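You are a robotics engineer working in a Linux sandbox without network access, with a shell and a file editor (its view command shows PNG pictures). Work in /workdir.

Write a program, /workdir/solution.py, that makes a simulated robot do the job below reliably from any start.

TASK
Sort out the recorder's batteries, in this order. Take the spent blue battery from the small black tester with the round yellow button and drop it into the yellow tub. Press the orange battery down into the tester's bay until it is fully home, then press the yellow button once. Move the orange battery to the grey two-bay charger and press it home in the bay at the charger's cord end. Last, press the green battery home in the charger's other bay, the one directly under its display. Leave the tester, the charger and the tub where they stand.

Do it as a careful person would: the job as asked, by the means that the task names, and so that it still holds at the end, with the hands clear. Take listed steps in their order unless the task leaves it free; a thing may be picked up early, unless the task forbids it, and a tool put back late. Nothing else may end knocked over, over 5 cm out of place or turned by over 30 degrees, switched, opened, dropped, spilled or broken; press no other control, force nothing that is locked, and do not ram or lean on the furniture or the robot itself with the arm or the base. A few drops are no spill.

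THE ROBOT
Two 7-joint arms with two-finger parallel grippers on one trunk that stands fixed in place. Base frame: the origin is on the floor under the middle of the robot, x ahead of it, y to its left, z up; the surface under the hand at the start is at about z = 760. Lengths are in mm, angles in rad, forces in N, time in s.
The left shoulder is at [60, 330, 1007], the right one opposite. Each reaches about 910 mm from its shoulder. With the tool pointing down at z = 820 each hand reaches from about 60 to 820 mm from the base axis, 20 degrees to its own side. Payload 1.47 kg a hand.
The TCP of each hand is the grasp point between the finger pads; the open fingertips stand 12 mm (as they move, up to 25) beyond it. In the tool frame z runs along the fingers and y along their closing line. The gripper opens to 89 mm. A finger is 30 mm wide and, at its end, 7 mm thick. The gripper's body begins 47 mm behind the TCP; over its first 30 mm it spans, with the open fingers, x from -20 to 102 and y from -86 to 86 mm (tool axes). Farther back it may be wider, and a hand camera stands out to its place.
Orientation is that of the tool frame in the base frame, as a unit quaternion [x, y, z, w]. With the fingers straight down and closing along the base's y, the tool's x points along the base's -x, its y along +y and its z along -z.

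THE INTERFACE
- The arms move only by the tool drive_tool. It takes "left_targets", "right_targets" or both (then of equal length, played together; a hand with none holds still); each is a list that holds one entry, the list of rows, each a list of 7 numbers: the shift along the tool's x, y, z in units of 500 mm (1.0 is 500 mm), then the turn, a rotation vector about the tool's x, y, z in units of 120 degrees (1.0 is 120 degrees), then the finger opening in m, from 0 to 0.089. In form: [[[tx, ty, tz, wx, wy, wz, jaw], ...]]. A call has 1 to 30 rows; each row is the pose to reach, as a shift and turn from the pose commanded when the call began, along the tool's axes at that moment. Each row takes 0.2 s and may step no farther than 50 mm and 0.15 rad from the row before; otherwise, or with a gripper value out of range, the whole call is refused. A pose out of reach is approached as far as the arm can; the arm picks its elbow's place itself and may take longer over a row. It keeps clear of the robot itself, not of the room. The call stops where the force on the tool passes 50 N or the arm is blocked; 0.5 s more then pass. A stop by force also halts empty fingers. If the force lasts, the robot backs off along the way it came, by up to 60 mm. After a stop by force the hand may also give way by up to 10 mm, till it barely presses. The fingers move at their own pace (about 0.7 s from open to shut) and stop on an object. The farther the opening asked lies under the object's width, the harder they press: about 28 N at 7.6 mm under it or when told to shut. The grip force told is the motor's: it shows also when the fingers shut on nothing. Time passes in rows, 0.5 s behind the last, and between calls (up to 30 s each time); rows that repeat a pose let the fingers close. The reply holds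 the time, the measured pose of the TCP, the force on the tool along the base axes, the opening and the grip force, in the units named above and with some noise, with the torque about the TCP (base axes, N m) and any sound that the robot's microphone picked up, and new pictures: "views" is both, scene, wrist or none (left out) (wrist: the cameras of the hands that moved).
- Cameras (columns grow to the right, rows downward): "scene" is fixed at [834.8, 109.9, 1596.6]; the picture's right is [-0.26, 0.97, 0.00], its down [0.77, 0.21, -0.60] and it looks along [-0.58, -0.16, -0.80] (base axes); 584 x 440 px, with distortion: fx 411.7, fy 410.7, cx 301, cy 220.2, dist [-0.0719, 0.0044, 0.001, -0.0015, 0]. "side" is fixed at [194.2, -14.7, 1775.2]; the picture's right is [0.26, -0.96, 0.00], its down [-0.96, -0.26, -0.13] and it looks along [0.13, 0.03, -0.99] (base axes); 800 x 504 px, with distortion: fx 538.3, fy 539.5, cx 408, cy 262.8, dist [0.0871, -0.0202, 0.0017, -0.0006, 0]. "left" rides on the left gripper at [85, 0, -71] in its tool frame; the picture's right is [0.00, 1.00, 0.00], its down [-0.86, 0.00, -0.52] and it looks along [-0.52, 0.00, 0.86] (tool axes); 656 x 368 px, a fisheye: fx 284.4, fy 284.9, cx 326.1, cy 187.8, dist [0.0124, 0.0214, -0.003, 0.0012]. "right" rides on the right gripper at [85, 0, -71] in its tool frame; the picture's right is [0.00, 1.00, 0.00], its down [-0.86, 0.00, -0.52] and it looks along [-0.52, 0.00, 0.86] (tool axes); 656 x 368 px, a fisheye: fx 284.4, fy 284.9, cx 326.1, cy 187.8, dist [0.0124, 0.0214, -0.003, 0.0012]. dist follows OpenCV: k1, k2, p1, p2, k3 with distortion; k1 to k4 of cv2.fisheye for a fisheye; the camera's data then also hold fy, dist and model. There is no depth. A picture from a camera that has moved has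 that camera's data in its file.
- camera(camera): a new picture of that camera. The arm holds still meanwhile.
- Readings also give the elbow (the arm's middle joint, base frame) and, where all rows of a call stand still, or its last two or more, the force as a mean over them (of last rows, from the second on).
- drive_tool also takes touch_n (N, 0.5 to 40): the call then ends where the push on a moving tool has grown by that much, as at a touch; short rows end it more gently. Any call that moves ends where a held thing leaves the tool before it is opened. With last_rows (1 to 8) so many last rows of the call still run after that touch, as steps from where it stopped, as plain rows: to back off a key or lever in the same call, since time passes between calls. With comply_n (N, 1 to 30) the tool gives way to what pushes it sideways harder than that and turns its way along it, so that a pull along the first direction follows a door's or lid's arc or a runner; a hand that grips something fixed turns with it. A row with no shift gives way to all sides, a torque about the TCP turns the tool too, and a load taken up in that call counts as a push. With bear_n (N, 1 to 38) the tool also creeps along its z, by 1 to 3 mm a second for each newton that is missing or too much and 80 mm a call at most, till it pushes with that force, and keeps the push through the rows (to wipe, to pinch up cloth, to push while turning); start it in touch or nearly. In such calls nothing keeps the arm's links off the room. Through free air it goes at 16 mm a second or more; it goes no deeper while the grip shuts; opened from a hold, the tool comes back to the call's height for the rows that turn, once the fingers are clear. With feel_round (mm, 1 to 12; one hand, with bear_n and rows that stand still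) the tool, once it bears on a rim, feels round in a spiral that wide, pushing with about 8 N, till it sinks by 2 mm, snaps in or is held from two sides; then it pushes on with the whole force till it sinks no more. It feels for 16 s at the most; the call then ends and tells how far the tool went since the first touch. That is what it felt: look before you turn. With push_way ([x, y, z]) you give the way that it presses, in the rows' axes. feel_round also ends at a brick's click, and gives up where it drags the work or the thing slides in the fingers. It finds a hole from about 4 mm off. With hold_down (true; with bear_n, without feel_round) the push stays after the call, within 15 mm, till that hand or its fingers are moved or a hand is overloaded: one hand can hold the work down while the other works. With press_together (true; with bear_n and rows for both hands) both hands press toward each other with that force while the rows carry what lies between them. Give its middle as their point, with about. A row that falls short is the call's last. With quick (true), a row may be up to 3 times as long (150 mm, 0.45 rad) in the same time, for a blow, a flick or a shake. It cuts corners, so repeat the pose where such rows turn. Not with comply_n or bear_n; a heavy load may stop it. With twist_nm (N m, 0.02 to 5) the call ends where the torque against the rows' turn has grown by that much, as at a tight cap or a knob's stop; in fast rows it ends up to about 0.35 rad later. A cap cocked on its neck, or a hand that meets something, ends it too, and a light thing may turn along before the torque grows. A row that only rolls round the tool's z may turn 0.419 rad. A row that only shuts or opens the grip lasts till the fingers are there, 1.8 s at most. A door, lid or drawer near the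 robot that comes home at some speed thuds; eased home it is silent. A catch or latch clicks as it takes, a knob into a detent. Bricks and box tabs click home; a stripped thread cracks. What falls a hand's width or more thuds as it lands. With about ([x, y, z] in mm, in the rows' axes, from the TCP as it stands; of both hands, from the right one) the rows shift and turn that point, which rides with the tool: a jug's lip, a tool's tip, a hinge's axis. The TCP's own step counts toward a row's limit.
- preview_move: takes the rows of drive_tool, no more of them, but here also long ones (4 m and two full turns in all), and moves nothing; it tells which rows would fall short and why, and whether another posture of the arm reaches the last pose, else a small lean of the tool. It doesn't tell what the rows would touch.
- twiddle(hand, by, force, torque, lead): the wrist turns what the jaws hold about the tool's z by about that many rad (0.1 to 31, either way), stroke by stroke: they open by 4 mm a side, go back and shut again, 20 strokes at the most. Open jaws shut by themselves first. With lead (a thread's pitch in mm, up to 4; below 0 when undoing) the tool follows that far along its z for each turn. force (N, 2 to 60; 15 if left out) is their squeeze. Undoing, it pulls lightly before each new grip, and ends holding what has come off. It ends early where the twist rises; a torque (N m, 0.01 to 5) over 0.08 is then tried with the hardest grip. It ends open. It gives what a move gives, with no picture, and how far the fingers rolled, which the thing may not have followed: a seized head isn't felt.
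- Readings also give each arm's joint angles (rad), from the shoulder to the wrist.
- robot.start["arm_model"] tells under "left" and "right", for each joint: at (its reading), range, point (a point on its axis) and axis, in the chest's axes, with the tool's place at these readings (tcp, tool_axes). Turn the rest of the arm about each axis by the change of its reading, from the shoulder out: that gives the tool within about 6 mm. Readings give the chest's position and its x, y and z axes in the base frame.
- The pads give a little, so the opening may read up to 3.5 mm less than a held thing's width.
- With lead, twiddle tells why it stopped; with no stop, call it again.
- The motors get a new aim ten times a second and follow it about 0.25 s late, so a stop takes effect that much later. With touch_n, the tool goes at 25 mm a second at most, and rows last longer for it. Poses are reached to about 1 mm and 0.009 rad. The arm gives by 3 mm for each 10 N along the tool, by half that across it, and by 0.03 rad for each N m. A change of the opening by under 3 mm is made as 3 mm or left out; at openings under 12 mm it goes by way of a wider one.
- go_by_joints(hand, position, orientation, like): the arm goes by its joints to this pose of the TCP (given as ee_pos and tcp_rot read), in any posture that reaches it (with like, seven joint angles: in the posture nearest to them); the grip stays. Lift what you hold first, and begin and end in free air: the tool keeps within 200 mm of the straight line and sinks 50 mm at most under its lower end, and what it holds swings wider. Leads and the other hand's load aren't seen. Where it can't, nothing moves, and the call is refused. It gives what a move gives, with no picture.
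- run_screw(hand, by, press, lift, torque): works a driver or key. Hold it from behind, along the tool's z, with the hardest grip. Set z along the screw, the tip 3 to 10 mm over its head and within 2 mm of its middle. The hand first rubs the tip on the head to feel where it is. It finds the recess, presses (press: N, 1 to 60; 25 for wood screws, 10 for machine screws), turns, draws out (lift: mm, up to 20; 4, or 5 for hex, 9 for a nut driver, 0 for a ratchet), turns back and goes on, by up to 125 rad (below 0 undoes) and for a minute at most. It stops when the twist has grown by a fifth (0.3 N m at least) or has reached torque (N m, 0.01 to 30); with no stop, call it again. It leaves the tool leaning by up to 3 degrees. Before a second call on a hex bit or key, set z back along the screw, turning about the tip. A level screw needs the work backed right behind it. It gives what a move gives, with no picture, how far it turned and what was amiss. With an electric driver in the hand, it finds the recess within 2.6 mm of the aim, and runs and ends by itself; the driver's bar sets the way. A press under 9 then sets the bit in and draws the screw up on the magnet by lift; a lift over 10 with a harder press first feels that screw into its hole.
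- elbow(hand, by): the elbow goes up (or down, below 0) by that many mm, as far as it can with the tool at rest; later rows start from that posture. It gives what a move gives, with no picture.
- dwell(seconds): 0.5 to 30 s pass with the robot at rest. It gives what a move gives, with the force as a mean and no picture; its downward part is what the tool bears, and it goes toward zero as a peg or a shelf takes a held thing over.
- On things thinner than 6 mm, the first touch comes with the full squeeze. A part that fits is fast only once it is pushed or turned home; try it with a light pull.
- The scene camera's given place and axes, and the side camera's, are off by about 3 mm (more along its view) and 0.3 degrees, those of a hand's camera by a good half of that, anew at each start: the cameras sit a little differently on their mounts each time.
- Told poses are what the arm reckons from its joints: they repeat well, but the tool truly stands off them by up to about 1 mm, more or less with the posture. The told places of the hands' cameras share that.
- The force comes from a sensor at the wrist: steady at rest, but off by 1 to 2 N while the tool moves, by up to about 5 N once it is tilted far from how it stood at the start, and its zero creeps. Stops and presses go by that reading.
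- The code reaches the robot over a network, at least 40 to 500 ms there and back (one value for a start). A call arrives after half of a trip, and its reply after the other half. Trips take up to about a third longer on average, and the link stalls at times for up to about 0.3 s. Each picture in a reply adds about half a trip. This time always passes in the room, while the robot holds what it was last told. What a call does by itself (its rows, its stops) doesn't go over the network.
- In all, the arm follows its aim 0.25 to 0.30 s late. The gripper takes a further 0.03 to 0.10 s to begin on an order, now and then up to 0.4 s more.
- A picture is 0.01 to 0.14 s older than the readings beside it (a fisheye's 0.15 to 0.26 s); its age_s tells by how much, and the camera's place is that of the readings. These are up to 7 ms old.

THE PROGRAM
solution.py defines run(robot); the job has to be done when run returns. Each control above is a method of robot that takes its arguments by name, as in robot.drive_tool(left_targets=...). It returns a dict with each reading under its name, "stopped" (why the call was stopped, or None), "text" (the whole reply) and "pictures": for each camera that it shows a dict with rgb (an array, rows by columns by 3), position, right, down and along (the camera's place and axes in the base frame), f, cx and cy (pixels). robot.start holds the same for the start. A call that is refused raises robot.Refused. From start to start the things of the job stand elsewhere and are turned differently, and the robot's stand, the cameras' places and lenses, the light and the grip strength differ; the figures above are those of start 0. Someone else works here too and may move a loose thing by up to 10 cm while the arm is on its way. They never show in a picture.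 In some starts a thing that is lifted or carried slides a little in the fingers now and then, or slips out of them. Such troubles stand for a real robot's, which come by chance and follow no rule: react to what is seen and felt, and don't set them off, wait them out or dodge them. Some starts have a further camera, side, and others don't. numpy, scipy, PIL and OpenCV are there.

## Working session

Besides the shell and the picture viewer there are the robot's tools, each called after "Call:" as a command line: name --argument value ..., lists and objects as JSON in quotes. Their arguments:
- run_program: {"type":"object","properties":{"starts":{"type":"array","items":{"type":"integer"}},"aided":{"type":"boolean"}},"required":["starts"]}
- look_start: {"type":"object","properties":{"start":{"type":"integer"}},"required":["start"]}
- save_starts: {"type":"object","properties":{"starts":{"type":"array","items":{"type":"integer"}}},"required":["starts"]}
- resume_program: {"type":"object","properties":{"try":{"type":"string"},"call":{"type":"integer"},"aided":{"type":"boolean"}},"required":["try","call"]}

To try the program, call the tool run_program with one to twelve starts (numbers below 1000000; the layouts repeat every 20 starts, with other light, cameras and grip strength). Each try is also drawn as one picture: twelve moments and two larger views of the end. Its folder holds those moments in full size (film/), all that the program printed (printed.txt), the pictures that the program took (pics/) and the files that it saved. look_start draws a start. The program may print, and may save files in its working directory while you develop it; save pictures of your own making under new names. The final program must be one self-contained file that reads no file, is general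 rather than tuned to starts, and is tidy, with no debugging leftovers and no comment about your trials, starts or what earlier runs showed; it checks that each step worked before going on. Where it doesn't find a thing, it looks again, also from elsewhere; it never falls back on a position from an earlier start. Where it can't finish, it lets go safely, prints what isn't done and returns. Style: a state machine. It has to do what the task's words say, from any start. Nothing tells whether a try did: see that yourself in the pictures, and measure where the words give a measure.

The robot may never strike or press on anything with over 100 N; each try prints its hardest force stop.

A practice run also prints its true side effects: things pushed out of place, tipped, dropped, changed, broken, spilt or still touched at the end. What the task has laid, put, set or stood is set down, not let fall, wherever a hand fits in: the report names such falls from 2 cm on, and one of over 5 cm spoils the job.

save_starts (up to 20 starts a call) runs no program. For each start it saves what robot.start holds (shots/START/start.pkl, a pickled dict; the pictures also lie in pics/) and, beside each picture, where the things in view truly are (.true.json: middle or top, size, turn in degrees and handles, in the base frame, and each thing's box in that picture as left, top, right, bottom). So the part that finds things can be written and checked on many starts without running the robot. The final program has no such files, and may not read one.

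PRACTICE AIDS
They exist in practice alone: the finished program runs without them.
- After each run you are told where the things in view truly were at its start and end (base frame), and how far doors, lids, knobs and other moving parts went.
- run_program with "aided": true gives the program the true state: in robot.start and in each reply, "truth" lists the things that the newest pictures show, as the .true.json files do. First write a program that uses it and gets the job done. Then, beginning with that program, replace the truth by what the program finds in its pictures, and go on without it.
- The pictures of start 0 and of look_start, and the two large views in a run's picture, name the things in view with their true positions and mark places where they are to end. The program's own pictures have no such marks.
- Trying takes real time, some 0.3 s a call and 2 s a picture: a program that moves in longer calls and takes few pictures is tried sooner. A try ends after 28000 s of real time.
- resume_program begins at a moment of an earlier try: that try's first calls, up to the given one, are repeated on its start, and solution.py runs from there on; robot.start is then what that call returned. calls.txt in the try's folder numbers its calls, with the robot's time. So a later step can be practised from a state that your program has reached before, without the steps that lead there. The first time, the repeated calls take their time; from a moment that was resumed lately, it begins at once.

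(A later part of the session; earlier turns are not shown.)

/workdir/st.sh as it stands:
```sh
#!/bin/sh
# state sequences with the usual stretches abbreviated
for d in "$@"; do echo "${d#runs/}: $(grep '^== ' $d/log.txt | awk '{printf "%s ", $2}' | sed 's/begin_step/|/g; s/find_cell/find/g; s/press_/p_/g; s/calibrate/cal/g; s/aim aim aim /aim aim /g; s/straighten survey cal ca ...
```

Call:
run_program --starts '[73,75,76,77,78,79]'

```text
start 73: the program ran to its end; ended at 439 s after 220 calls; force stops 0; side effects: none; picture: runs/032_start73/film.png
truly, at the start (base frame, mm): alkaline battery middle [469.0, -190.0, 779.0], turned 90.0 degrees; used battery tub middle [232.0, -146.0, 803.0], turned 76.0 degrees; rechargeable battery middle [349.0, -170.0, 767.0], turned 133.0 degrees; tester bay top [469.0, -190.0, 771.0], turned 90.0 degrees; test key middle [499.0, -169.0, 781.0], slid to -0.0 (shut 0.0, open 1.0); rear charger bay top [387.0, -52.0, 777.0], turned 94.0 degrees; rechargeable battery middle [467.0, 64.0, 767.0], turned -123.0 degrees; front charger bay top [409.0, -50.0, 777.0], turned 94.0 degrees; card backup drive plug middle [237.0, 108.0, 828.0], turned 90.0 degrees; battery charger plug middle [237.0, 12.0, 828.0], turned 90.0 degrees; headphones middle [321.0, -350.0, 800.0], turned 90.0 degrees; copy key middle [454.0, 148.0, 792.0], slid to -0.0 (shut 0.0, open 1.0); card backup drive middle [430.0, 150.0, 776.0], turned 85.0 degrees; battery charger middle [415.0, -50.0, 773.0], turned 94.0 degrees; card backup drive cord middle [300.0, 132.0, 768.0]; battery charger cord middle [294.0, -19.0, 768.0]
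truly, at the end (base frame, mm): alkaline battery middle [246.0, -155.0, 771.0], turned 132.0 degrees; used battery tub middle [251.0, -155.0, 803.0], turned 80.0 degrees; rechargeable battery middle [388.0, -51.0, 785.0], turned 95.0 degrees; tester bay top [469.0, -189.0, 771.0], turned 91.0 degrees; test key middle [498.0, -168.0, 781.0], slid to -0.0 (shut 0.0, open 1.0); rear charger bay top [388.0, -51.0, 777.0], turned 94.0 degrees; rechargeable battery middle [410.0, -50.0, 785.0], turned 93.0 degrees; front charger bay top [410.0, -50.0, 777.0], turned 94.0 degrees; headphones middle [321.0, -350.0, 800.0], turned 90.0 degrees; card backup drive plug middle [237.0, 108.0, 828.0], turned 90.0 degrees; copy key middle [454.0, 148.0, 792.0], slid to -0.0 (shut 0.0, open 1.0); card backup drive middle [430.0, 150.0, 776.0], turned 85.0 degrees; card backup drive cord middle [300.0, 132.0, 768.0]; battery tester middle [490.0, -189.0, 770.0], turned 91.0 degrees; headphone cable middle [329.0, -569.0, 762.0]; battery tray middle [580.0, 250.0, 767.0], turned 90.0 degrees
truly, parts that move: test key slides from 0 (shut) to 1 (open) mm: -0 at the start, -0 to 1.2 on the way, -0 at the end; copy key slides from 0 (shut) to 1 (open) mm: -0 at the start, -0 to -0 on the way, -0 at the end; power switch slides from 0 (shut) to 9 (open) mm: 0 at the start, 0 to 0 on the way, 0 at the end
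The job is done.

start 75: the program ran to its end; ended at 418 s after 230 calls; force stops 0; side effects: none; picture: runs/032_start75/film.png
truly, at the start (base frame, mm): alkaline battery middle [519.0, -140.0, 779.0], turned 90.0 degrees; used battery tub middle [279.0, -79.0, 803.0], turned -144.0 degrees; rechargeable battery middle [379.0, -71.0, 767.0], turned -65.0 degrees; tester bay top [519.0, -140.0, 771.0], turned 90.0 degrees; test key middle [549.0, -119.0, 781.0], slid to -0.0 (shut 0.0, open 1.0); rear charger bay top [437.0, -2.0, 777.0], turned 94.0 degrees; rechargeable battery middle [568.0, 60.0, 767.0], turned 7.0 degrees; front charger bay top [459.0, 0.0, 777.0], turned 94.0 degrees; battery charger plug middle [287.0, 62.0, 828.0], turned 90.0 degrees; card backup drive plug middle [287.0, 158.0, 828.0], turned 90.0 degrees; headphones middle [371.0, -300.0, 800.0], turned 90.0 degrees; battery charger cord middle [344.0, 31.0, 768.0]; card backup drive cord middle [350.0, 182.0, 768.0]; copy key middle [504.0, 198.0, 792.0], slid to -0.0 (shut 0.0, open 1.0); battery charger middle [465.0, 0.0, 773.0], turned 94.0 degrees; card backup drive middle [480.0, 200.0, 776.0], turned 85.0 degrees
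truly, at the end (base frame, mm): alkaline battery middle [305.0, -89.0, 771.0], turned 130.0 degrees; used battery tub middle [308.0, -89.0, 803.0], turned -142.0 degrees; rechargeable battery middle [438.0, 0.0, 785.0], turned 96.0 degrees; tester bay top [517.0, -140.0, 771.0], turned 90.0 degrees; test key middle [547.0, -119.0, 781.0], slid to -0.0 (shut 0.0, open 1.0); rear charger bay top [438.0, 0.0, 777.0], turned 96.0 degrees; rechargeable battery middle [459.0, 3.0, 785.0], turned 96.0 degrees; front charger bay top [460.0, 2.0, 777.0], turned 96.0 degrees; headphones middle [371.0, -300.0, 800.0], turned 90.0 degrees; card backup drive plug middle [287.0, 158.0, 828.0], turned 90.0 degrees; card backup drive cord middle [350.0, 182.0, 768.0]; headphone cable middle [379.0, -519.0, 762.0]; copy key middle [504.0, 198.0, 792.0], slid to -0.0 (shut 0.0, open 1.0); card backup drive middle [480.0, 200.0, 776.0], turned 85.0 degrees; battery charger plug middle [287.0, 62.0, 828.0], turned 90.0 degrees; battery tester middle [538.0, -140.0, 770.0], turned 90.0 degrees
truly, parts that move: test key slides from 0 (shut) to 1 (open) mm: -0 at the start, -0 to 0.8 on the way, -0 at the end; copy key slides from 0 (shut) to 1 (open) mm: -0 at the start, -0 to -0 on the way, -0 at the end
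INSERT: the battery slipped out of the fingers
The job is done.

start 76: the program ran to its end; ended at 424 s after 227 calls; force stops 0; side effects: none; picture: runs/032_start76/film.png
truly, at the start (base frame, mm): alkaline battery middle [569.0, -140.0, 779.0], turned 90.0 degrees; used battery tub middle [339.0, -127.0, 803.0], turned -88.0 degrees; rechargeable battery middle [494.0, -155.0, 767.0], turned 4.0 degrees; tester bay top [569.0, -140.0, 771.0], turned 90.0 degrees; test key middle [599.0, -119.0, 781.0], slid to -0.0 (shut 0.0, open 1.0); rear charger bay top [487.0, -2.0, 777.0], turned 94.0 degrees; rechargeable battery middle [685.0, 178.0, 767.0], turned -48.0 degrees; front charger bay top [509.0, 0.0, 777.0], turned 94.0 degrees; battery charger plug middle [337.0, 62.0, 828.0], turned 90.0 degrees; card backup drive plug middle [337.0, 158.0, 828.0], turned 90.0 degrees; battery charger cord middle [394.0, 31.0, 768.0]; headphones middle [421.0, -300.0, 800.0], turned 90.0 degrees; card backup drive cord middle [400.0, 182.0, 768.0]; battery charger middle [515.0, 0.0, 773.0], turned 94.0 degrees; copy key middle [554.0, 198.0, 792.0], slid to -0.0 (shut 0.0, open 1.0); card backup drive middle [530.0, 200.0, 776.0], turned 85.0 degrees
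truly, at the end (base frame, mm): alkaline battery middle [374.0, -157.0, 771.0], turned 130.0 degrees; used battery tub middle [376.0, -157.0, 803.0], turned -90.0 degrees; rechargeable battery middle [489.0, -2.0, 785.0], turned 94.0 degrees; tester bay top [567.0, -142.0, 771.0], turned 92.0 degrees; test key middle [596.0, -120.0, 781.0], slid to -0.0 (shut 0.0, open 1.0); rear charger bay top [489.0, -2.0, 777.0], turned 94.0 degrees; rechargeable battery middle [511.0, 0.0, 785.0], turned 94.0 degrees; front charger bay top [511.0, -1.0, 777.0], turned 94.0 degrees; headphones middle [421.0, -298.0, 800.0], turned 91.0 degrees; card backup drive plug middle [337.0, 158.0, 828.0], turned 90.0 degrees; card backup drive cord middle [400.0, 182.0, 768.0]; headphone cable middle [429.0, -519.0, 762.0]; battery charger plug middle [337.0, 62.0, 828.0], turned 90.0 degrees; card backup drive middle [530.0, 200.0, 776.0], turned 85.0 degrees; copy key middle [554.0, 198.0, 792.0], slid to -0.0 (shut 0.0, open 1.0); headphone plug middle [546.0, -590.0, 764.0], turned 90.0 degrees
truly, parts that move: test key slides from 0 (shut) to 1 (open) mm: -0 at the start, -0 to 0.9 on the way, -0 at the end; copy key slides from 0 (shut) to 1 (open) mm: -0 at the start, -0 to -0 on the way, -0 at the end; desk stand clutch turns from 0 (shut) to 120 (open) degrees: 0 at the start, 0 to 0 on the way, 0 at the end
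The batteries are in place, but the button clicked 2 times.

start 77: the program ran to its end; ended at 385 s after 215 calls; force stops 0; side effects: dead cell tub was pushed out of place; picture: runs/032_start77/film.png
truly, at the start (base frame, mm): alkaline battery middle [519.0, -140.0, 779.0], turned 90.0 degrees; used battery tub middle [316.0, -135.0, 803.0], turned 155.0 degrees; rechargeable battery middle [441.0, -94.0, 767.0], turned -47.0 degrees; tester bay top [519.0, -140.0, 771.0], turned 90.0 degrees; test key middle [549.0, -119.0, 781.0], slid to -0.0 (shut 0.0, open 1.0); rear charger bay top [437.0, -2.0, 777.0], turned 94.0 degrees; rechargeable battery middle [565.0, 47.0, 767.0], turned -12.0 degrees; front charger bay top [459.0, 0.0, 777.0], turned 94.0 degrees; battery charger plug middle [287.0, 62.0, 828.0], turned 90.0 degrees; card backup drive plug middle [287.0, 158.0, 828.0], turned 90.0 degrees; battery charger cord middle [344.0, 31.0, 768.0]; card backup drive cord middle [350.0, 182.0, 768.0]; battery charger middle [465.0, 0.0, 773.0], turned 94.0 degrees; copy key middle [504.0, 198.0, 792.0], slid to -0.0 (shut 0.0, open 1.0); card backup drive middle [480.0, 200.0, 776.0], turned 85.0 degrees; headphones middle [371.0, -300.0, 800.0], turned 90.0 degrees
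truly, at the end (base frame, mm): alkaline battery middle [358.0, -63.0, 771.0], turned 129.0 degrees; used battery tub middle [354.0, -59.0, 803.0], turned 153.0 degrees; rechargeable battery middle [437.0, -1.0, 785.0], turned 94.0 degrees; tester bay top [519.0, -139.0, 771.0], turned 91.0 degrees; test key middle [548.0, -117.0, 781.0], slid to -0.0 (shut 0.0, open 1.0); rear charger bay top [437.0, -2.0, 777.0], turned 94.0 degrees; rechargeable battery middle [460.0, 0.0, 785.0], turned 94.0 degrees; front charger bay top [459.0, 0.0, 777.0], turned 94.0 degrees; headphones middle [371.0, -300.0, 800.0], turned 90.0 degrees; card backup drive plug middle [287.0, 158.0, 828.0], turned 90.0 degrees; card backup drive cord middle [350.0, 182.0, 768.0]; headphone cable middle [379.0, -520.0, 762.0]; copy key middle [504.0, 198.0, 792.0], slid to -0.0 (shut 0.0, open 1.0); card backup drive middle [480.0, 200.0, 776.0], turned 85.0 degrees; battery charger plug middle [287.0, 62.0, 828.0], turned 90.0 degrees; headphone plug middle [496.0, -590.0, 764.0], turned 90.0 degrees
truly, parts that move: test key slides from 0 (shut) to 1 (open) mm: -0 at the start, -0 to 1.2 on the way, -0 at the end; copy key slides from 0 (shut) to 1 (open) mm: -0 at the start, -0 to -0 on the way, -0 at the end
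The job is done.

start 78: the program ran to its end; ended at 441 s after 220 calls; force stops 0; side effects: none; picture: runs/032_start78/film.png
truly, at the start (base frame, mm): alkaline battery middle [469.0, -90.0, 779.0], turned 90.0 degrees; used battery tub middle [276.0, -86.0, 803.0], turned 155.0 degrees; rechargeable battery middle [397.0, -92.0, 767.0], turned -55.0 degrees; tester bay top [469.0, -90.0, 771.0], turned 90.0 degrees; test key middle [499.0, -69.0, 781.0], slid to -0.0 (shut 0.0, open 1.0); rear charger bay top [387.0, 48.0, 777.0], turned 94.0 degrees; rechargeable battery middle [590.0, 230.0, 767.0], turned -74.0 degrees; front charger bay top [409.0, 50.0, 777.0], turned 94.0 degrees; copy key middle [454.0, 248.0, 792.0], slid to -0.0 (shut 0.0, open 1.0); card backup drive middle [430.0, 250.0, 776.0], turned 85.0 degrees; card backup drive plug middle [237.0, 208.0, 828.0], turned 90.0 degrees; battery charger plug middle [237.0, 112.0, 828.0], turned 90.0 degrees; battery charger middle [415.0, 50.0, 773.0], turned 94.0 degrees; card backup drive cord middle [300.0, 232.0, 768.0]; memory card middle [549.0, 167.0, 761.0], turned 102.0 degrees; memory card middle [544.0, 228.0, 761.0], turned 81.0 degrees
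truly, at the end (base frame, mm): alkaline battery middle [303.0, -98.0, 771.0], turned 130.0 degrees; used battery tub middle [304.0, -96.0, 803.0], turned 154.0 degrees; rechargeable battery middle [388.0, 47.0, 785.0], turned 94.0 degrees; tester bay top [469.0, -91.0, 771.0], turned 90.0 degrees; test key middle [499.0, -70.0, 781.0], slid to -0.0 (shut 0.0, open 1.0); rear charger bay top [388.0, 47.0, 777.0], turned 94.0 degrees; rechargeable battery middle [410.0, 49.0, 785.0], turned 94.0 degrees; front charger bay top [410.0, 49.0, 777.0], turned 94.0 degrees; headphones middle [321.0, -250.0, 800.0], turned 90.0 degrees; card backup drive plug middle [237.0, 208.0, 828.0], turned 90.0 degrees; copy key middle [454.0, 248.0, 792.0], slid to -0.0 (shut 0.0, open 1.0); card backup drive cord middle [300.0, 232.0, 768.0]; card backup drive middle [430.0, 250.0, 776.0], turned 85.0 degrees; headphone cable middle [329.0, -469.0, 762.0]; battery charger plug middle [237.0, 112.0, 828.0], turned 90.0 degrees; headphone plug middle [446.0, -540.0, 764.0], turned 90.0 degrees
truly, parts that move: test key slides from 0 (shut) to 1 (open) mm: -0 at the start, -0 to 1 on the way, -0 at the end; copy key slides from 0 (shut) to 1 (open) mm: -0 at the start, -0 to -0 on the way, -0 at the end; desk stand clutch turns from 0 (shut) to 120 (open) degrees: 0 at the start, 0 to 0 on the way, 0 at the end; desk stand column slides from 0 (shut) to 65 (open) mm: -0 at the start, -0 to -0 on the way, -0 at the end
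The job is done.

start 79: the program ran to its end; ended at 396 s after 206 calls; force stops 0; side effects: none; picture: runs/032_start79/film.png
truly, at the start (base frame, mm): alkaline battery middle [519.0, -140.0, 779.0], turned 90.0 degrees; used battery tub middle [273.0, -77.0, 803.0], turned -76.0 degrees; rechargeable battery middle [327.0, -170.0, 767.0], turned -169.0 degrees; tester bay top [519.0, -140.0, 771.0], turned 90.0 degrees; test key middle [549.0, -119.0, 781.0], slid to -0.0 (shut 0.0, open 1.0); rear charger bay top [437.0, -2.0, 777.0], turned 94.0 degrees; rechargeable battery middle [594.0, 29.0, 767.0], turned 1.0 degrees; front charger bay top [459.0, 0.0, 777.0], turned 94.0 degrees; battery charger plug middle [287.0, 62.0, 828.0], turned 90.0 degrees; card backup drive plug middle [287.0, 158.0, 828.0], turned 90.0 degrees; headphones middle [371.0, -300.0, 800.0], turned 90.0 degrees; battery charger cord middle [344.0, 31.0, 768.0]; battery charger middle [465.0, 0.0, 773.0], turned 94.0 degrees; card backup drive cord middle [350.0, 182.0, 768.0]; copy key middle [504.0, 198.0, 792.0], slid to -0.0 (shut 0.0, open 1.0); card backup drive middle [480.0, 200.0, 776.0], turned 85.0 degrees
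truly, at the end (base frame, mm): alkaline battery middle [282.0, -104.0, 771.0], turned 130.0 degrees; used battery tub middle [286.0, -105.0, 803.0], turned -77.0 degrees; rechargeable battery middle [437.0, 0.0, 785.0], turned 94.0 degrees; tester bay top [519.0, -138.0, 771.0], turned 90.0 degrees; test key middle [549.0, -118.0, 781.0], slid to -0.0 (shut 0.0, open 1.0); rear charger bay top [438.0, -1.0, 777.0], turned 94.0 degrees; rechargeable battery middle [461.0, 0.0, 785.0], turned 94.0 degrees; front charger bay top [460.0, 1.0, 777.0], turned 94.0 degrees; headphones middle [371.0, -300.0, 800.0], turned 90.0 degrees; card backup drive plug middle [287.0, 158.0, 828.0], turned 90.0 degrees; card backup drive cord middle [350.0, 182.0, 768.0]; headphone cable middle [379.0, -519.0, 762.0]; copy key middle [504.0, 198.0, 792.0], slid to -0.0 (shut 0.0, open 1.0); card backup drive middle [480.0, 200.0, 776.0], turned 85.0 degrees; battery charger plug middle [287.0, 62.0, 828.0], turned 90.0 degrees; headphone plug middle [496.0, -590.0, 764.0], turned 90.0 degrees
truly, parts that move: test key slides from 0 (shut) to 1 (open) mm: -0 at the start, -0 to 1.2 on the way, -0 at the end; copy key slides from 0 (shut) to 1 (open) mm: -0 at the start, -0 to -0 on the way, -0 at the end
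The job is done.
```

```bash
cd /workdir; ./st.sh runs/032_*; grep CROWD runs/032_*/log.txt
```

```text
032_start73: S| find aim aim grasp drop drop check_tub |I|K|I|I|F  0.27 0.20  clicks 1 ins 5 
032_start75: S| find aim aim grasp drop drop check_tub |I|K| find aim aim grasp insert recover find p_home aim aim grasp insert find p_home |I|F  0.49 0.43  clicks 1 ins 3 
032_start76: S| find aim aim grasp drop drop check_tub |I|K|I|I|F  0.32 0.32  clicks 2 ins 6 
032_start77: S|T| find aim aim grasp set_asideI|K|I|I|F  0.35 0.29  clicks 1 ins 3 
032_start78: S| find aim aim grasp drop drop check_tub |I|K|I|I|F  0.24 0.29  clicks 1 ins 4 
032_start79: S| find aim aim grasp drop drop check_tub |I|K|I|I|F  0.38 0.29  clicks 1 ins 3 
runs/032_start73/log.txt:CROWD tub [ 265.3 -154.7] wanted [ 267.6 -159. ] gap 9 u 64 v 52 orange [ 349.6 -169.4]
runs/032_start75/log.txt:CROWD tub [317.4 -89.9] wanted [321.  -93.5] gap 5 u -4 v -63 orange [379.7 -70.6]
runs/032_start76/log.txt:CROWD tub [ 408.1 -156.6] wanted [ 410.9 -162.6] gap 9 u -84 v -2 orange [ 495.1 -155.3]
runs/032_start77/log.txt:CROWD tub [353.8 -55.8] wanted [358.  -60.3] gap 13 u -81 v -37 orange [440.8 -93.1]
runs/032_start78/log.txt:CROWD tub [315.  -91.4] wanted [320.3 -95.2] gap 9 u -42 v -64 orange [396.6 -92. ]
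runs/032_start79/log.txt:CROWD tub [ 286.6 -105.4] wanted [ 290.2 -109.4] gap 10 u 24 v -67 orange [ 326.9 -170.3]
```

```bash
cd /workdir; grep -n -B12 -A2 "click" runs/032_start76/log.txt | cut -c1-200; for s in 76 73 75 78 79; do echo "--- $s"; awk '/todo=4/{f=1} f' runs/032_start$s/log.txt | awk '/== press_home/{exit} 1' | grep "grip cost\|see tub\|== grasp\|== insert\| zmax .*touch_n': 4" | cut -c1-170 | head -12; done
```

```text
196-   r 5 zmax 905 to [ 569.2 -140.5  905. ] h1 l0.00 err [-1.3 -1.  -0.4] w0.0 q [-0.4  0.9  0.6]  
197-== begin_step t=242 right todo=3
198-== press_key t=242 right todo=3
199-   r 4 zmax 905 to [ 529.  -162.3  905. ] h20 l0.25 err [ 0.4  0.4 -0.7] w0.0 q [-0.9  1.3  0.1]  
200-   look
201-   see tester 110.0 0.4s [ 589.7 -140.2  778.8] 91.4 s1.18 u1.00; [ 589.7 -140.2  779. ] 91.4 s1.18 u1.00;
202-   r 4 zmax 905 to [ 598.5 -119.   905. ] h1 l0.00 err [-0.6  0.2  0.5] w0.0 q [-0.3  0.9  0.7]  
203-   r 3 zmax 882 to [ 598.5 -119.   835. ] h1 l0.00 err [ 0.4  0.2 -0.2] w0.0 q [-0.3  0.8  0.7]  
204-   r 1 zmax 817 to [ 598.5 -119.   817. ] h1 l0.00 err [0.4 0.3 0.3] w0.0 q [-0.3  0.8  0.7]  
205-   r 1 zmax 809 to [ 598.5 -119.   809. ] h1 l0.00 err [-0.6 -0.1 -0.1] w0.0 q [-0.3  0.8  0.7]  
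206-   nudge (1,) [ 598.5 -119.7  807.6] [0.4, 0.2, 0.7]
207-   nudge (1,) [ 598.2 -119.6  806.7] [0.6, 0.3, 0.9]
208:   nudge (1,) [ 597.7 -119.4  805.8] [1.0, 0.5, 2.2] heard: click, click
209-   nudge (1, -12, -24) [ 597.8 -119.9  829.3] [0.5, 0.1, 0.6]
210-== begin_step t=256 right todo=2
--- 76
   see tub 110.0 0.0s [ 375.4 -157.4  843.7] 4.0 s0.38 u0.68;
   grip cost 14.8 [ 495.5 -163.5  786.9] turn 90 lean -0.4 off [ 0.   0.  21.4] open 62 rest True direct True 0.2s
   see tub 110.0 0.0s [ 375.7 -156.9  845. ] 4.0 s0.86 u0.86;
   grip cost 13.1 [ 495.2 -163.5  786.9] turn 90 lean -0.4 off [ 0.   0.  21.4] open 62 rest True direct True 0.2s
== grasp t=196 right todo=4
   r 15 zmax 865 to [ 495.1 -161.9  783.2] h-86 l-0.40 err [-0.6 -0.9  1.8] w62.3 q [-0.6  0.8  1.5] {'touch_n': 4.0} stopped in row 15 (right hand): the force on the too
== insert t=209 right todo=4
   r 4 zmax 830 to [ 567.1 -141.   813.4] h1 l0.00 err [ 0.   0.6 -0. ] w50.5 q [-0.3  0.8  0.7] {'touch_n': 4.0} 
   see tub 110.0 0.0s [ 423.4 -164.7  844.7] -6.0 s0.46 u0.19; [ 428.9 -172.2  846.1] -0.0 s0.38 u0.14;
--- 73
   see tub 110.0 0.1s [ 251.  -155.2  843.7] -4.0 s0.88 u0.74; [ 255.3 -155.6  847.6] 2.0 s0.96 u0.42;
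   grip cost 3.4 [ 356.8 -162.6  786.4] turn 90 lean -0.2 off [-6.   0.  20.8] open 62 rest False direct True 0.2s
   see tub 110.0 0.0s [ 251.6 -155.4  844.6] -4.0 s0.38 u0.46;
   grip cost 3.4 [ 356.6 -162.5  786.4] turn 90 lean -0.2 off [-6.   0.  20.8] open 62 rest False direct True 0.1s
== grasp t=216 right todo=4
   r 15 zmax 871 to [ 356.6 -162.5  786.4] h44 l-0.20 err [-0.3  0.8 -0.7] w62.3 q [-0.   0.6 -0.1] {'touch_n': 4.0} 
== insert t=229 right todo=4
   r 4 zmax 830 to [ 474.3 -189.3  812.3] h-1 l0.00 err [-0.7 -0.2  0.1] w50.5 q [-0.1  0.4  0.4] {'touch_n': 4.0} 
   r 2 zmax 814 to [ 474.3 -188.4  812.3] h-1 l0.00 err [ 0.   0.2 -0.1] w50.5 q [-0.2  0.5  0.5] {'touch_n': 4.0} 
   r 2 zmax 814 to [ 474.3 -190.2  812.3] h-1 l0.00 err [ 0.2  0.  -0.6] w50.5 q [-0.2  0.5  0.5] {'touch_n': 4.0} 
   see tub 110.0 0.0s [ 251.  -154.4  843.9] -4.0 s-0.29 u0.19;
--- 75
   see tub 110.0 0.1s [308.5 -89.2 843.9] -6.0 s0.73 u0.93; [308.5 -89.2 843.9] -6.0 s0.73 u0.93;
   grip cost 4.8 [384.9 -68.  788. ] turn -90 lean 0 off [-6.   0.  20.8] open 62 rest False direct True 0.2s
   see tub 110.0 0.1s [306.8 -89.6 843.3] -6.0 s0.33 u0.44; [334.  -83.9 844.4] -4.0 s0.22 u0.14;
   grip cost 4.8 [384.9 -68.2 788. ] turn -90 lean 0 off [-6.   0.  20.8] open 62 rest False direct True 0.2s
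== grasp t=183 right todo=4
   r 15 zmax 874 to [384.9 -68.2 788. ] h25 l0.00 err [-0.6 -0.3 -0.6] w62.1 q [-0.4  1.   0.6] {'touch_n': 4.0} 
== insert t=196 right todo=4
   r 4 zmax 831 to [ 512.6 -139.6  812.4] h179 l0.00 err [0.2 0.  0.2] w50.6 q [-0.8  1.3 -2.1] {'touch_n': 4.0} 
   see tub 110.0 0.0s [309.6 -89.3 844.9] -6.0 s-0.08 u0.30;
--- 78
   see tub 110.0 0.1s [302.9 -96.  843.9] -4.0 s0.66 u0.69; [302.8 -96.  843.8] 2.0 s0.64 u0.69;
   grip cost 3.0 [396.7 -92.  788. ] turn -90 lean 0 off [ 0.   0.  20.8] open 62 rest False direct True 0.2s
   see tub 110.0 0.0s [301.8 -96.5 844.2] -4.0 s0.17 u0.63;
   grip cost 3.0 [396.8 -92.2 788. ] turn -90 lean 0 off [ 0.   0.  20.8] open 62 rest False direct True 0.1s
== grasp t=207 right todo=4
   r 15 zmax 874 to [396.8 -92.2 788. ] h36 l0.00 err [-0.3 -0.4 -0.4] w62.6 q [-0.8  1.4  0.8] {'touch_n': 4.0} 
== insert t=220 right todo=4
   r 4 zmax 830 to [468.9 -90.2 812.9] h180 l0.00 err [ 0.2  0.4 -0.5] w50.3 q [-0.7  1.5 -1.8] {'touch_n': 4.0} 
   r 2 zmax 814 to [468.9 -89.3 812.9] h180 l0.00 err [-0.   0.9  0.2] w50.3 q [-0.7  1.5 -1.8] {'touch_n': 4.0} 
   see tub 110.0 0.1s [302.1 -96.2 844.3] -4.0 s0.25 u0.38; [291.2 -76.  845. ] 4.0 s0.35 u0.07;
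--- 79
   see tub 110.0 0.1s [ 284.5 -105.3  842.7] 2.0 s0.61 u0.79; [ 284.5 -105.3  842.4] -4.0 s0.68 u0.67;
   grip cost 5.6 [ 327.4 -179.   786.9] turn 90 lean 0.4 off [ 0.   0.  21.4] open 62 rest True direct True 0.1s
   see tub 110.0 0.0s [ 283.9 -104.4  842.5] 2.0 s0.60 u0.54;
   grip cost 5.6 [ 327.  -178.5  786.9] turn 90 lean 0.4 off [ 0.   0.  21.4] open 62 rest True direct True 0.1s
== grasp t=198 right todo=4
   r 16 zmax 870 to [ 326.7 -177.   783.2] h102 l0.40 err [-0.1  0.4  1. ] w62.5 q [-1.6  1.5 -0.7] {'touch_n': 4.0} 
== insert t=212 right todo=4
   r 4 zmax 829 to [ 518.2 -140.4  811.3] h-0 l0.00 err [0.2 0.2 0.2] w50.4 q [-0.8  1.4  1.1] {'touch_n': 4.0} 
   see tub 110.0 0.0s [ 293.5 -108.5  841.8] 2.0 s-0.26 u0.14;
```

```bash
cd /workdir; awk '/CROWD/{f=1} f' runs/032_start76/log.txt | awk '/== check_tub/{exit} 1' | cut -c1-170; for r in 017_start1 018_start14 019_start33 021_start54 023_start58 027_start65; do echo $r $(grep "^== \|see tub" runs/$r/log.txt | awk '/^==/{s=$2; next} {gsub(/\[ */,"[")} {print s,$5,$6}' | head -5 | tr '\n' ';'); done
```

```text
CROWD tub [ 408.1 -156.6] wanted [ 410.9 -162.6] gap 9 u -84 v -2 orange [ 495.1 -155.3]
== begin_step t=136 right todo=5
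== find_cell t=136 right todo=5
   r 5 zmax 905 to [ 509.  -161.7  905. ] h20 l0.25 err [ 0.2 -1.5  1.3] w29.9 q [-0.3  0.7 -0. ]  
   look
   see blue battery 110.0 0.4s [ 569.9 -140.   776.5] 89.6 s1.21 u1.00; [ 569.9 -140.   777.9] 89.7 s1.21 u1.00;
   see tub 110.0 0.0s [ 339.5 -127.3  843.2] 2.0 s-0.35 u0.00;
   see tester 110.0 0.3s [ 590.7 -140.   778.9] 90.1 s1.17 u1.00; [ 590.6 -140.   779.3] 90.1 s1.17 u1.00;
   see charger 110.0 0.4s [514.9   0.1 786.3] 94.3 s1.22 u1.00; [514.9   0.1 786.3] 94.3 s1.22 u1.00;
   see orange battery 110.0 0.5s [ 494.5 -155.4  765.5] 4.2 s1.25 u1.00; [ 495.9 -155.1  770.4] 4.3 s1.25 u0.92;
   see green battery 110.0 0.4s [ 601.  -151.4  771.1] -90.3 s0.14 u0.73; [ 601.  -151.3  770.6] -89.6 s0.08 u0.83;
== aim t=140 right todo=5
   grip cost 8.9 [ 569.9 -140.   803.6] turn 90 lean 0 off [ 0.   0.  25.3] open 62 rest True direct True 0.2s
   r 4 zmax 914 to [ 569.9 -140.   913.6] h-0 l0.00 err [ 0.   0.1 -0.4] w29.9 q [-0.2  0.7  0.6]  
   look
   see tester 110.0 0.3s [ 589.5 -139.9  778.9] 89.9 s1.22 u1.00; [ 589.6 -139.9  779.1] 89.9 s1.22 u1.00;
   see charger 110.0 0.4s [514.2   0.5 785.7] 94.3 s1.24 u0.94; [514.2   0.5 785.8] 94.3 s1.24 u0.94;
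   fit blue battery [ 569.7 -140.2  780.3] [90.7 -1.8] u0.90 like 1.25
== aim t=146 right todo=5
   grip cost 8.9 [ 569.7 -140.2  803.6] turn 90 lean 0 off [ 0.   0.  25.3] open 62 rest True direct True 0.2s
== grasp t=146 right todo=5
   r 1 zmax 914 to [ 569.7 -140.2  913.6] h1 l0.00 err [ 0.3 -0.5 -0.5] w62.1 q [-0.2  0.7  0.5]  
   r 15 zmax 888 to [ 569.7 -140.2  799.6] h1 l0.00 err [0.  1.  1.9] w62.1 q [-0.2  0.6  0.6] {'touch_n': 4.0} stopped in row 15 (right hand): the force on the tool chan
   r 5 zmax 802 to [ 569.7 -139.2  801.5] h1 l-0.00 err [1.  0.5 2.7] w50.5 q [-0.2  0.6  0.6]  
   r 2 zmax 835 to [ 570.6 -138.7  835. ] h1 l0.00 err [-1.8 -1.4 -3.3] w50.5 q [-0.2  0.6  0.6]  
== drop t=160 right todo=5
   r 1 zmax 835 to [ 568.8 -140.1  835. ] h1 l-0.00 err [ 0.3 -0.   0.9] w50.5 q [-0.2  0.6  0.6]  
   r 17 zmax 905 to [ 339.5 -127.3  905. ] h40 l0.00 err [ 0.7  0.6 -0.5] w50.5 q [-0.1  0.7 -0.4]  
   look
   see tub 110.0 0.1s [ 375.9 -158.3  843.7] 2.0 s0.83 u0.82; [ 375.9 -158.3  843.7] 6.0 s0.83 u0.79;
== drop t=166 right todo=5
   r 2 zmax 892 to [ 340.  -126.6  880. ] h40 l0.00 err [ 0.   0.2 -0.5] w50.5 q [-0.1  0.8 -0.4]  
   r 4 zmax 905 to [ 375.9 -158.3  905. ] h40 l0.00 err [-0.3 -0.1  1.3] w50.5 q [-0.2  0.7 -0.4]  
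   look
   see tub 110.0 0.1s [ 375.4 -158.1  843.9] 4.0 s0.64 u0.71; [ 375.4 -158.   843.8] 2.0 s0.66 u0.69;
   r 1 zmax 885 to [ 375.4 -158.1  885. ] h40 l0.00 err [-0.1 -0.  -0.5] w50.5 q [-0.2  0.7 -0.4]  
   r 4 zmax 864 to [ 375.4 -158.1  840. ] h40 l0.00 err [ 0.2  0.3 -0.1] w50.5 q [-0.2  0.7 -0.4] {'touch_n': 3.0} 
   r 5 zmax 840 to [ 375.6 -157.8  839.9] h40 l-0.00 err [0.  0.  0.2] w55.1 q [-0.2  0.7 -0.4]  
   r 5 zmax 840 to [ 375.6 -157.8  840.1] h40 l-0.00 err [0. 0. 0.] w30.4 q [-0.2  0.7 -0.4]  
   r 4 zmax 905 to [ 375.6 -157.8  905. ] h40 l-0.00 err [-0.  -0.6  0.1] w30.4 q [-0.2  0.7 -0.4]  
017_start1 survey [325.2 -134.6;survey [326.5 -131.8;survey [327.5 -130.9;survey [324.5 -135.3;survey [280.6 -201.2;
018_start14 survey [280. -162.2;survey [285. -160.3;survey [285.8 -161.6;survey [284.4 -160.4;survey [227.5 -188.6;
019_start33 survey [234.6 -153.2;survey ;survey ;survey [232.2 -142.8;survey [232.9 -142.4;
021_start54 survey [282.8 -167.;survey [284.6 -160.1;survey ;survey [285.8 -160.4;survey [284.6 -158.5;
023_start58 survey [275.8 -87.9;survey [279.4 -90.;survey [275. -85.7;survey [276.2 -84.3;find_cell [324.2 -91.4;
027_start65 survey [271.4 -155.5;survey ;survey [277.3 -148.5;survey [332.5 -104.5;find_cell [331.3 -104.8;
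```

```bash
cd /workdir && cat build.sh && wc -l src/* && cat src/a_head.py && cat src/d_hand.py
```

```text
#!/bin/sh
cd /workdir; cat src/a_head.py src/b_vision.py src/c_things.py src/d_hand.py src/e_plan.py src/f_job.py "$@" > solution.py
python -m py_compile solution.py && wc -l solution.py
   22 src/a_head.py
  278 src/b_vision.py
  197 src/c_things.py
  239 src/d_hand.py
  173 src/e_plan.py
  436 src/f_job.py
 1345 total
"""Sort out the recorder's batteries: spent cell to the tub, test one cell, charge two.

Lengths are in mm, angles in rad, forces in N, all in the base frame unless told otherwise.
A thing's pose is [x, y, z, yaw, pitch]; its own axes are u (toward the plus end of a
cell or bay), v (to the left of u) and w (up).
"""
from collections import Counter, namedtuple
from contextlib import suppress
from enum import Enum
from itertools import product

import cv2
import numpy as np
from scipy.ndimage import gaussian_filter1d, grey_closing, grey_opening
from scipy.spatial.transform import Rotation

TABLE = 760.0
MIDDLE = np.array([520.0, 0.0, TABLE])
UP = np.array([0.0, 0.0, 1.0])
CLEAR = 905.0                   # a height of the TCP at which the hand passes over everything
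LOW = 835.0                     # the height of the TCP at which a cell is carried over bare table
CAMERA = np.array([85.0, 0.0, -71.0])


# ---------------------------------------------------------------- the hands

class Trouble(Exception):
    """A step did not work."""


class Slipped(Trouble):
    """The held cell has left the fingers."""


class OutOfReach(Trouble):
    """The arm does not get to a pose."""


class Lost(Trouble):
    """A thing is nowhere to be seen."""


class Stance(namedtuple('Stance', 'position heading lean')):
    """A pose of the tool, fingers down. Its camera side faces `heading`, raised by `lean`."""

    @property
    def axes(self):
        return Rotation.from_euler('ZXY', [self.heading, np.pi, self.lean]).as_matrix()

    def placed(self, local):
        return self.position + local @ self.axes.T

    def shifted(self, shift):
        return self._replace(position=self.position + shift)

    def backed(self, distance):
        return self.shifted(-distance * self.axes[:, 2])

    def at_height(self, z):
        return self._replace(position=np.r_[self.position[:2], z])


def looking_at(point, z, heading, lean):
    """The stance at height z that has a point well in its picture, clear of the fingers."""
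    axes = Stance(point[:3], heading, lean).axes
    camera, sight = axes @ CAMERA, axes @ [-0.26, 0.0, 1.0]
    return Stance(point[:3] - camera + sight * (z + camera[2] - point[2]) / sight[2], heading, lean)


def fingertip(opening):
    """How far the fingertips stand beyond the TCP; they swing on an arc."""
    return np.sqrt(55.0 ** 2 - (opening / 2 - 8.94) ** 2) - 30.04


class Linkage:
    """An arm's kinematics, to tell beforehand what it reaches and how its wrist stands there."""

    def __init__(self, start, side):
        model = start['arm_model'][side]
        chest, origin = np.array(start['chest axes']), np.array(start['chest position'])
        self.rest, self.limits = np.array(model['at']), np.array(model['range'])
        self.points = np.array(model['point']) @ chest + origin
        self.pivots = unit(np.array(model['axis']) @ chest)
        self.sense = np.sign(self.pivots[0, 2])
        self.tcp = np.array(model['tcp']) @ chest + origin
        self.tool = Rotation.from_matrix((np.array(model['tool_axes']) @ chest).T).as_matrix()

    def forward(self, joints):
        turn, shift, pivots, points = np.eye(3), np.zeros(3), [], []
        steps = Rotation.from_rotvec(self.pivots * (joints - self.rest)[:, None]).as_matrix()
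        for pivot, point, step in zip(self.pivots, self.points, steps):
            pivots.append(turn @ pivot)
            points.append(turn @ point + shift)
            shift, turn = shift + turn @ (point - step @ point), turn @ step
        tcp, pivots = turn @ self.tcp + shift, np.array(pivots)
        return tcp, turn @ self.tool, np.vstack([np.cross(pivots, tcp - points).T / 300, pivots.T])

    def solve(self, stance):
        """Joint angles for a stance with the elbow upright, or None."""
        ahead, aside, _ = stance.position - self.points[0]
        bearing, axes = np.arctan2(aside, ahead), stance.axes
        joints = np.array([self.sense * bearing, 0, 0, 2, 0, 1.2, self.sense * wrap(bearing - stance.heading)])
        for _ in range(30):
            tcp, tool, jacobian = self.forward(joints)
            error = np.r_[(stance.position - tcp) / 300,
                          Rotation.from_matrix(axes @ tool.T).as_rotvec(), -joints[2]]
            if np.abs(error).max() < 2e-3:
                joints[6] = wrap(joints[6])
                inside = (joints > self.limits[:, 0]) & (joints < self.limits[:, 1])
                return joints if inside[:6].all() else None
            jacobian = np.vstack([jacobian, np.eye(7)[2]])
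            step = np.linalg.solve(jacobian.T @ jacobian + 1e-4 * np.eye(7), jacobian.T @ error)
            joints += step * min(1.0, 0.4 / np.abs(step).max())
        return None


class Hand:
    """One arm with its gripper and camera. Every move starts from the measured pose."""

    def __init__(self, robot, side):
        self.robot, self.side = robot, side
        self.linkage = Linkage(robot.start, side)
        self.shoulder = self.linkage.points[0]
        self.rest = Stance(np.array([330.0, np.sign(self.shoulder[1]) * 350, 1050.0]), 0.0, 0.0)
        self.mount, self.hold, self.clicks = None, None, 0
        self.read(robot.start)
        self.jaw = min(self.width, 89.0)

    def read(self, reply):
        self.reply = reply
        self.clicks += reply['text'].count('click')
        self.position = np.array(reply[f'{self.side}_ee_pos'], float)
        self.axes = Rotation.from_quat(reply[f'{self.side}_tcp_rot']).as_matrix()
        self.joints = np.array(reply[f'{self.side}_joint angles'], float)
        self.width = reply[f'{self.side}_width']
        if self.hold and self.width < self.hold.width - 5:
            self.hold = None
            raise Slipped('the battery slipped out of the fingers')

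    @property
    def stance(self):
        heading = np.arctan2(self.axes[0, 1], -self.axes[1, 1])
        return Stance(self.position, heading, np.arcsin(self.axes[2, 0]))

    def distance(self, point):
        return np.linalg.norm(point[:2] - self.shoulder[:2])

    def bearing(self, point):
        """The heading at which the wrist stands mid-range over this point."""
        return np.arctan2(point[1] - self.shoulder[1], point[0] - self.shoulder[0])

    def reaches(self, stance, spare=0.3):
        """Whether the arm gets to a stance, with this much of the wrist's turn to spare."""
        joints = self.linkage.solve(stance)
        return joints is not None and abs(joints[6]) < self.linkage.limits[6, 1] - spare

    def easiest(self, stance_at):
        """The stance, among those of any heading, that is reached with the least strain."""
        def strain(stance):
            cramped = max(0.0, 330 - self.distance(stance.position)) / 40
            twist = abs(wrap(stance.heading - self.bearing(stance.position)))
            return cramped ** 2 + twist + 0.5 * abs(wrap(stance.heading - self.stance.heading))

        for stance in sorted(map(stance_at, np.radians(np.arange(0, 360, 20))), key=strain):
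            if self.reaches(stance):
                return stance
        raise OutOfReach(f'the {self.side} arm does not reach there')

    def turn_to(self, stance):
        """The change of heading that leads to a stance without passing the wrist's stop."""
        turn = wrap(stance.heading - self.stance.heading)
        joints = self.linkage.solve(stance)
        if joints is None:
            return turn
        wanted = (self.joints[6] - joints[6]) * self.linkage.sense
        return turn + 2 * np.pi * round((wanted - turn) / (2 * np.pi))

    def line(self, goal, step, count=None):
        """Stances along the straight way to `goal`: `count`, or else at most `step` apart."""
        here, turn = self.stance, self.turn_to(goal)
        shift, tilt = goal.position - here.position, goal.lean - here.lean
        count = count or int(max(np.linalg.norm(shift) / step, np.hypot(turn, tilt) / 0.135)) + 1
        return [Stance(here.position + shift * k, here.heading + turn * k, here.lean + tilt * k)
                for k in np.arange(1, count + 1) / count]

    def send(self, shifts, turns, **options):
        rows = np.c_[shifts / 500, turns * 1.5 / np.pi, np.full(len(shifts), self.jaw / 1000)]
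        self.read(self.robot.drive_tool(**{f'{self.side}_targets': [rows.tolist()]}, **options))

    def nudge(self, *depths):
        """Shift along the fingers only, on top of whatever push they already give."""
        self.send(np.outer(depths, [0, 0, 1]), np.zeros((len(depths), 3)))

    def drive(self, path, **options):
        """One call through the stances. Tells whether it was stopped."""
        shifts = np.array([stance.position - self.position for stance in path]) @ self.axes
        turns = Rotation.from_matrix([self.axes.T @ stance.axes for stance in path]).as_rotvec()
        self.send(shifts, turns, **options)
        stopped = bool(self.reply['stopped'])
        if stopped and self.hold:
            self.wait(1.0)
        if not stopped and np.linalg.norm(path[-1].position - self.position) > 10:
            raise OutOfReach(f'the {self.side} arm fell short')
        return stopped

    def follow(self, path):
        for part in np.array_split(np.arange(len(path)), -(-len(path) // 22)):
            if self.drive([path[k] for k in part]):
                raise Trouble(f'the {self.side} arm was stopped')

    def move(self, goal, step=35.0):
        self.follow(self.line(goal, step))

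    def rise(self, z):
        """Draw back along the fingers till the TCP is at least this high."""
        if self.position[2] < z - 3:
            here = self.stance
            self.move(here.backed((z - self.position[2]) / np.cos(here.lean)), 20.0)

    def travel(self, goal):
        """Go up, across and down, so that the hand passes over everything."""
        if np.linalg.norm(goal.position - self.position) + 100 * np.abs(goal.axes - self.axes).max() > 20:
            self.rise(CLEAR)
            if goal.position[2] < CLEAR - 8:
                self.move(goal.at_height(CLEAR))
        self.move(goal)

    def straighten(self):
        """Go to rest by the joints, which sets the elbow upright and unwinds the wrist."""
        self.rise(CLEAR + 60)
        self.read(self.robot.go_by_joints(
            hand=self.side, position=self.rest.position.tolist(),
            orientation=Rotation.from_matrix(self.rest.axes).as_quat().tolist(),
            like=self.linkage.solve(self.rest).tolist()))

    def park(self):
        if np.linalg.norm(self.position - self.rest.position) > 20:
            self.travel(self.rest)

    def feel(self, goal, force, slow):
        """Advance to `goal`, slowly for the last `slow` mm. Tells whether something pushed back."""
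        near = goal.backed(slow)
        path = self.line(near, 25.0) if (near.position - self.position) @ goal.axes[:, 2] > 1 else []
        path += [goal.backed(back) for back in np.linspace(slow, 0, int(slow / 1.2) + 1)[1:]]
        return self.drive(path, touch_n=force)

    def grip(self, jaw):
        self.jaw = jaw
        self.drive([self.stance] * 5)

    def release(self, jaw):
        self.hold = None
        self.grip(jaw)

    def wait(self, seconds):
        self.read(self.robot.dwell(seconds=seconds))

    def look(self):
        """A picture from the hand's camera, taken once the arm is at rest."""
        self.wait(0.5)
        return View(self.robot.camera(camera=self.side)['pictures'][self.side], self.mount)
```

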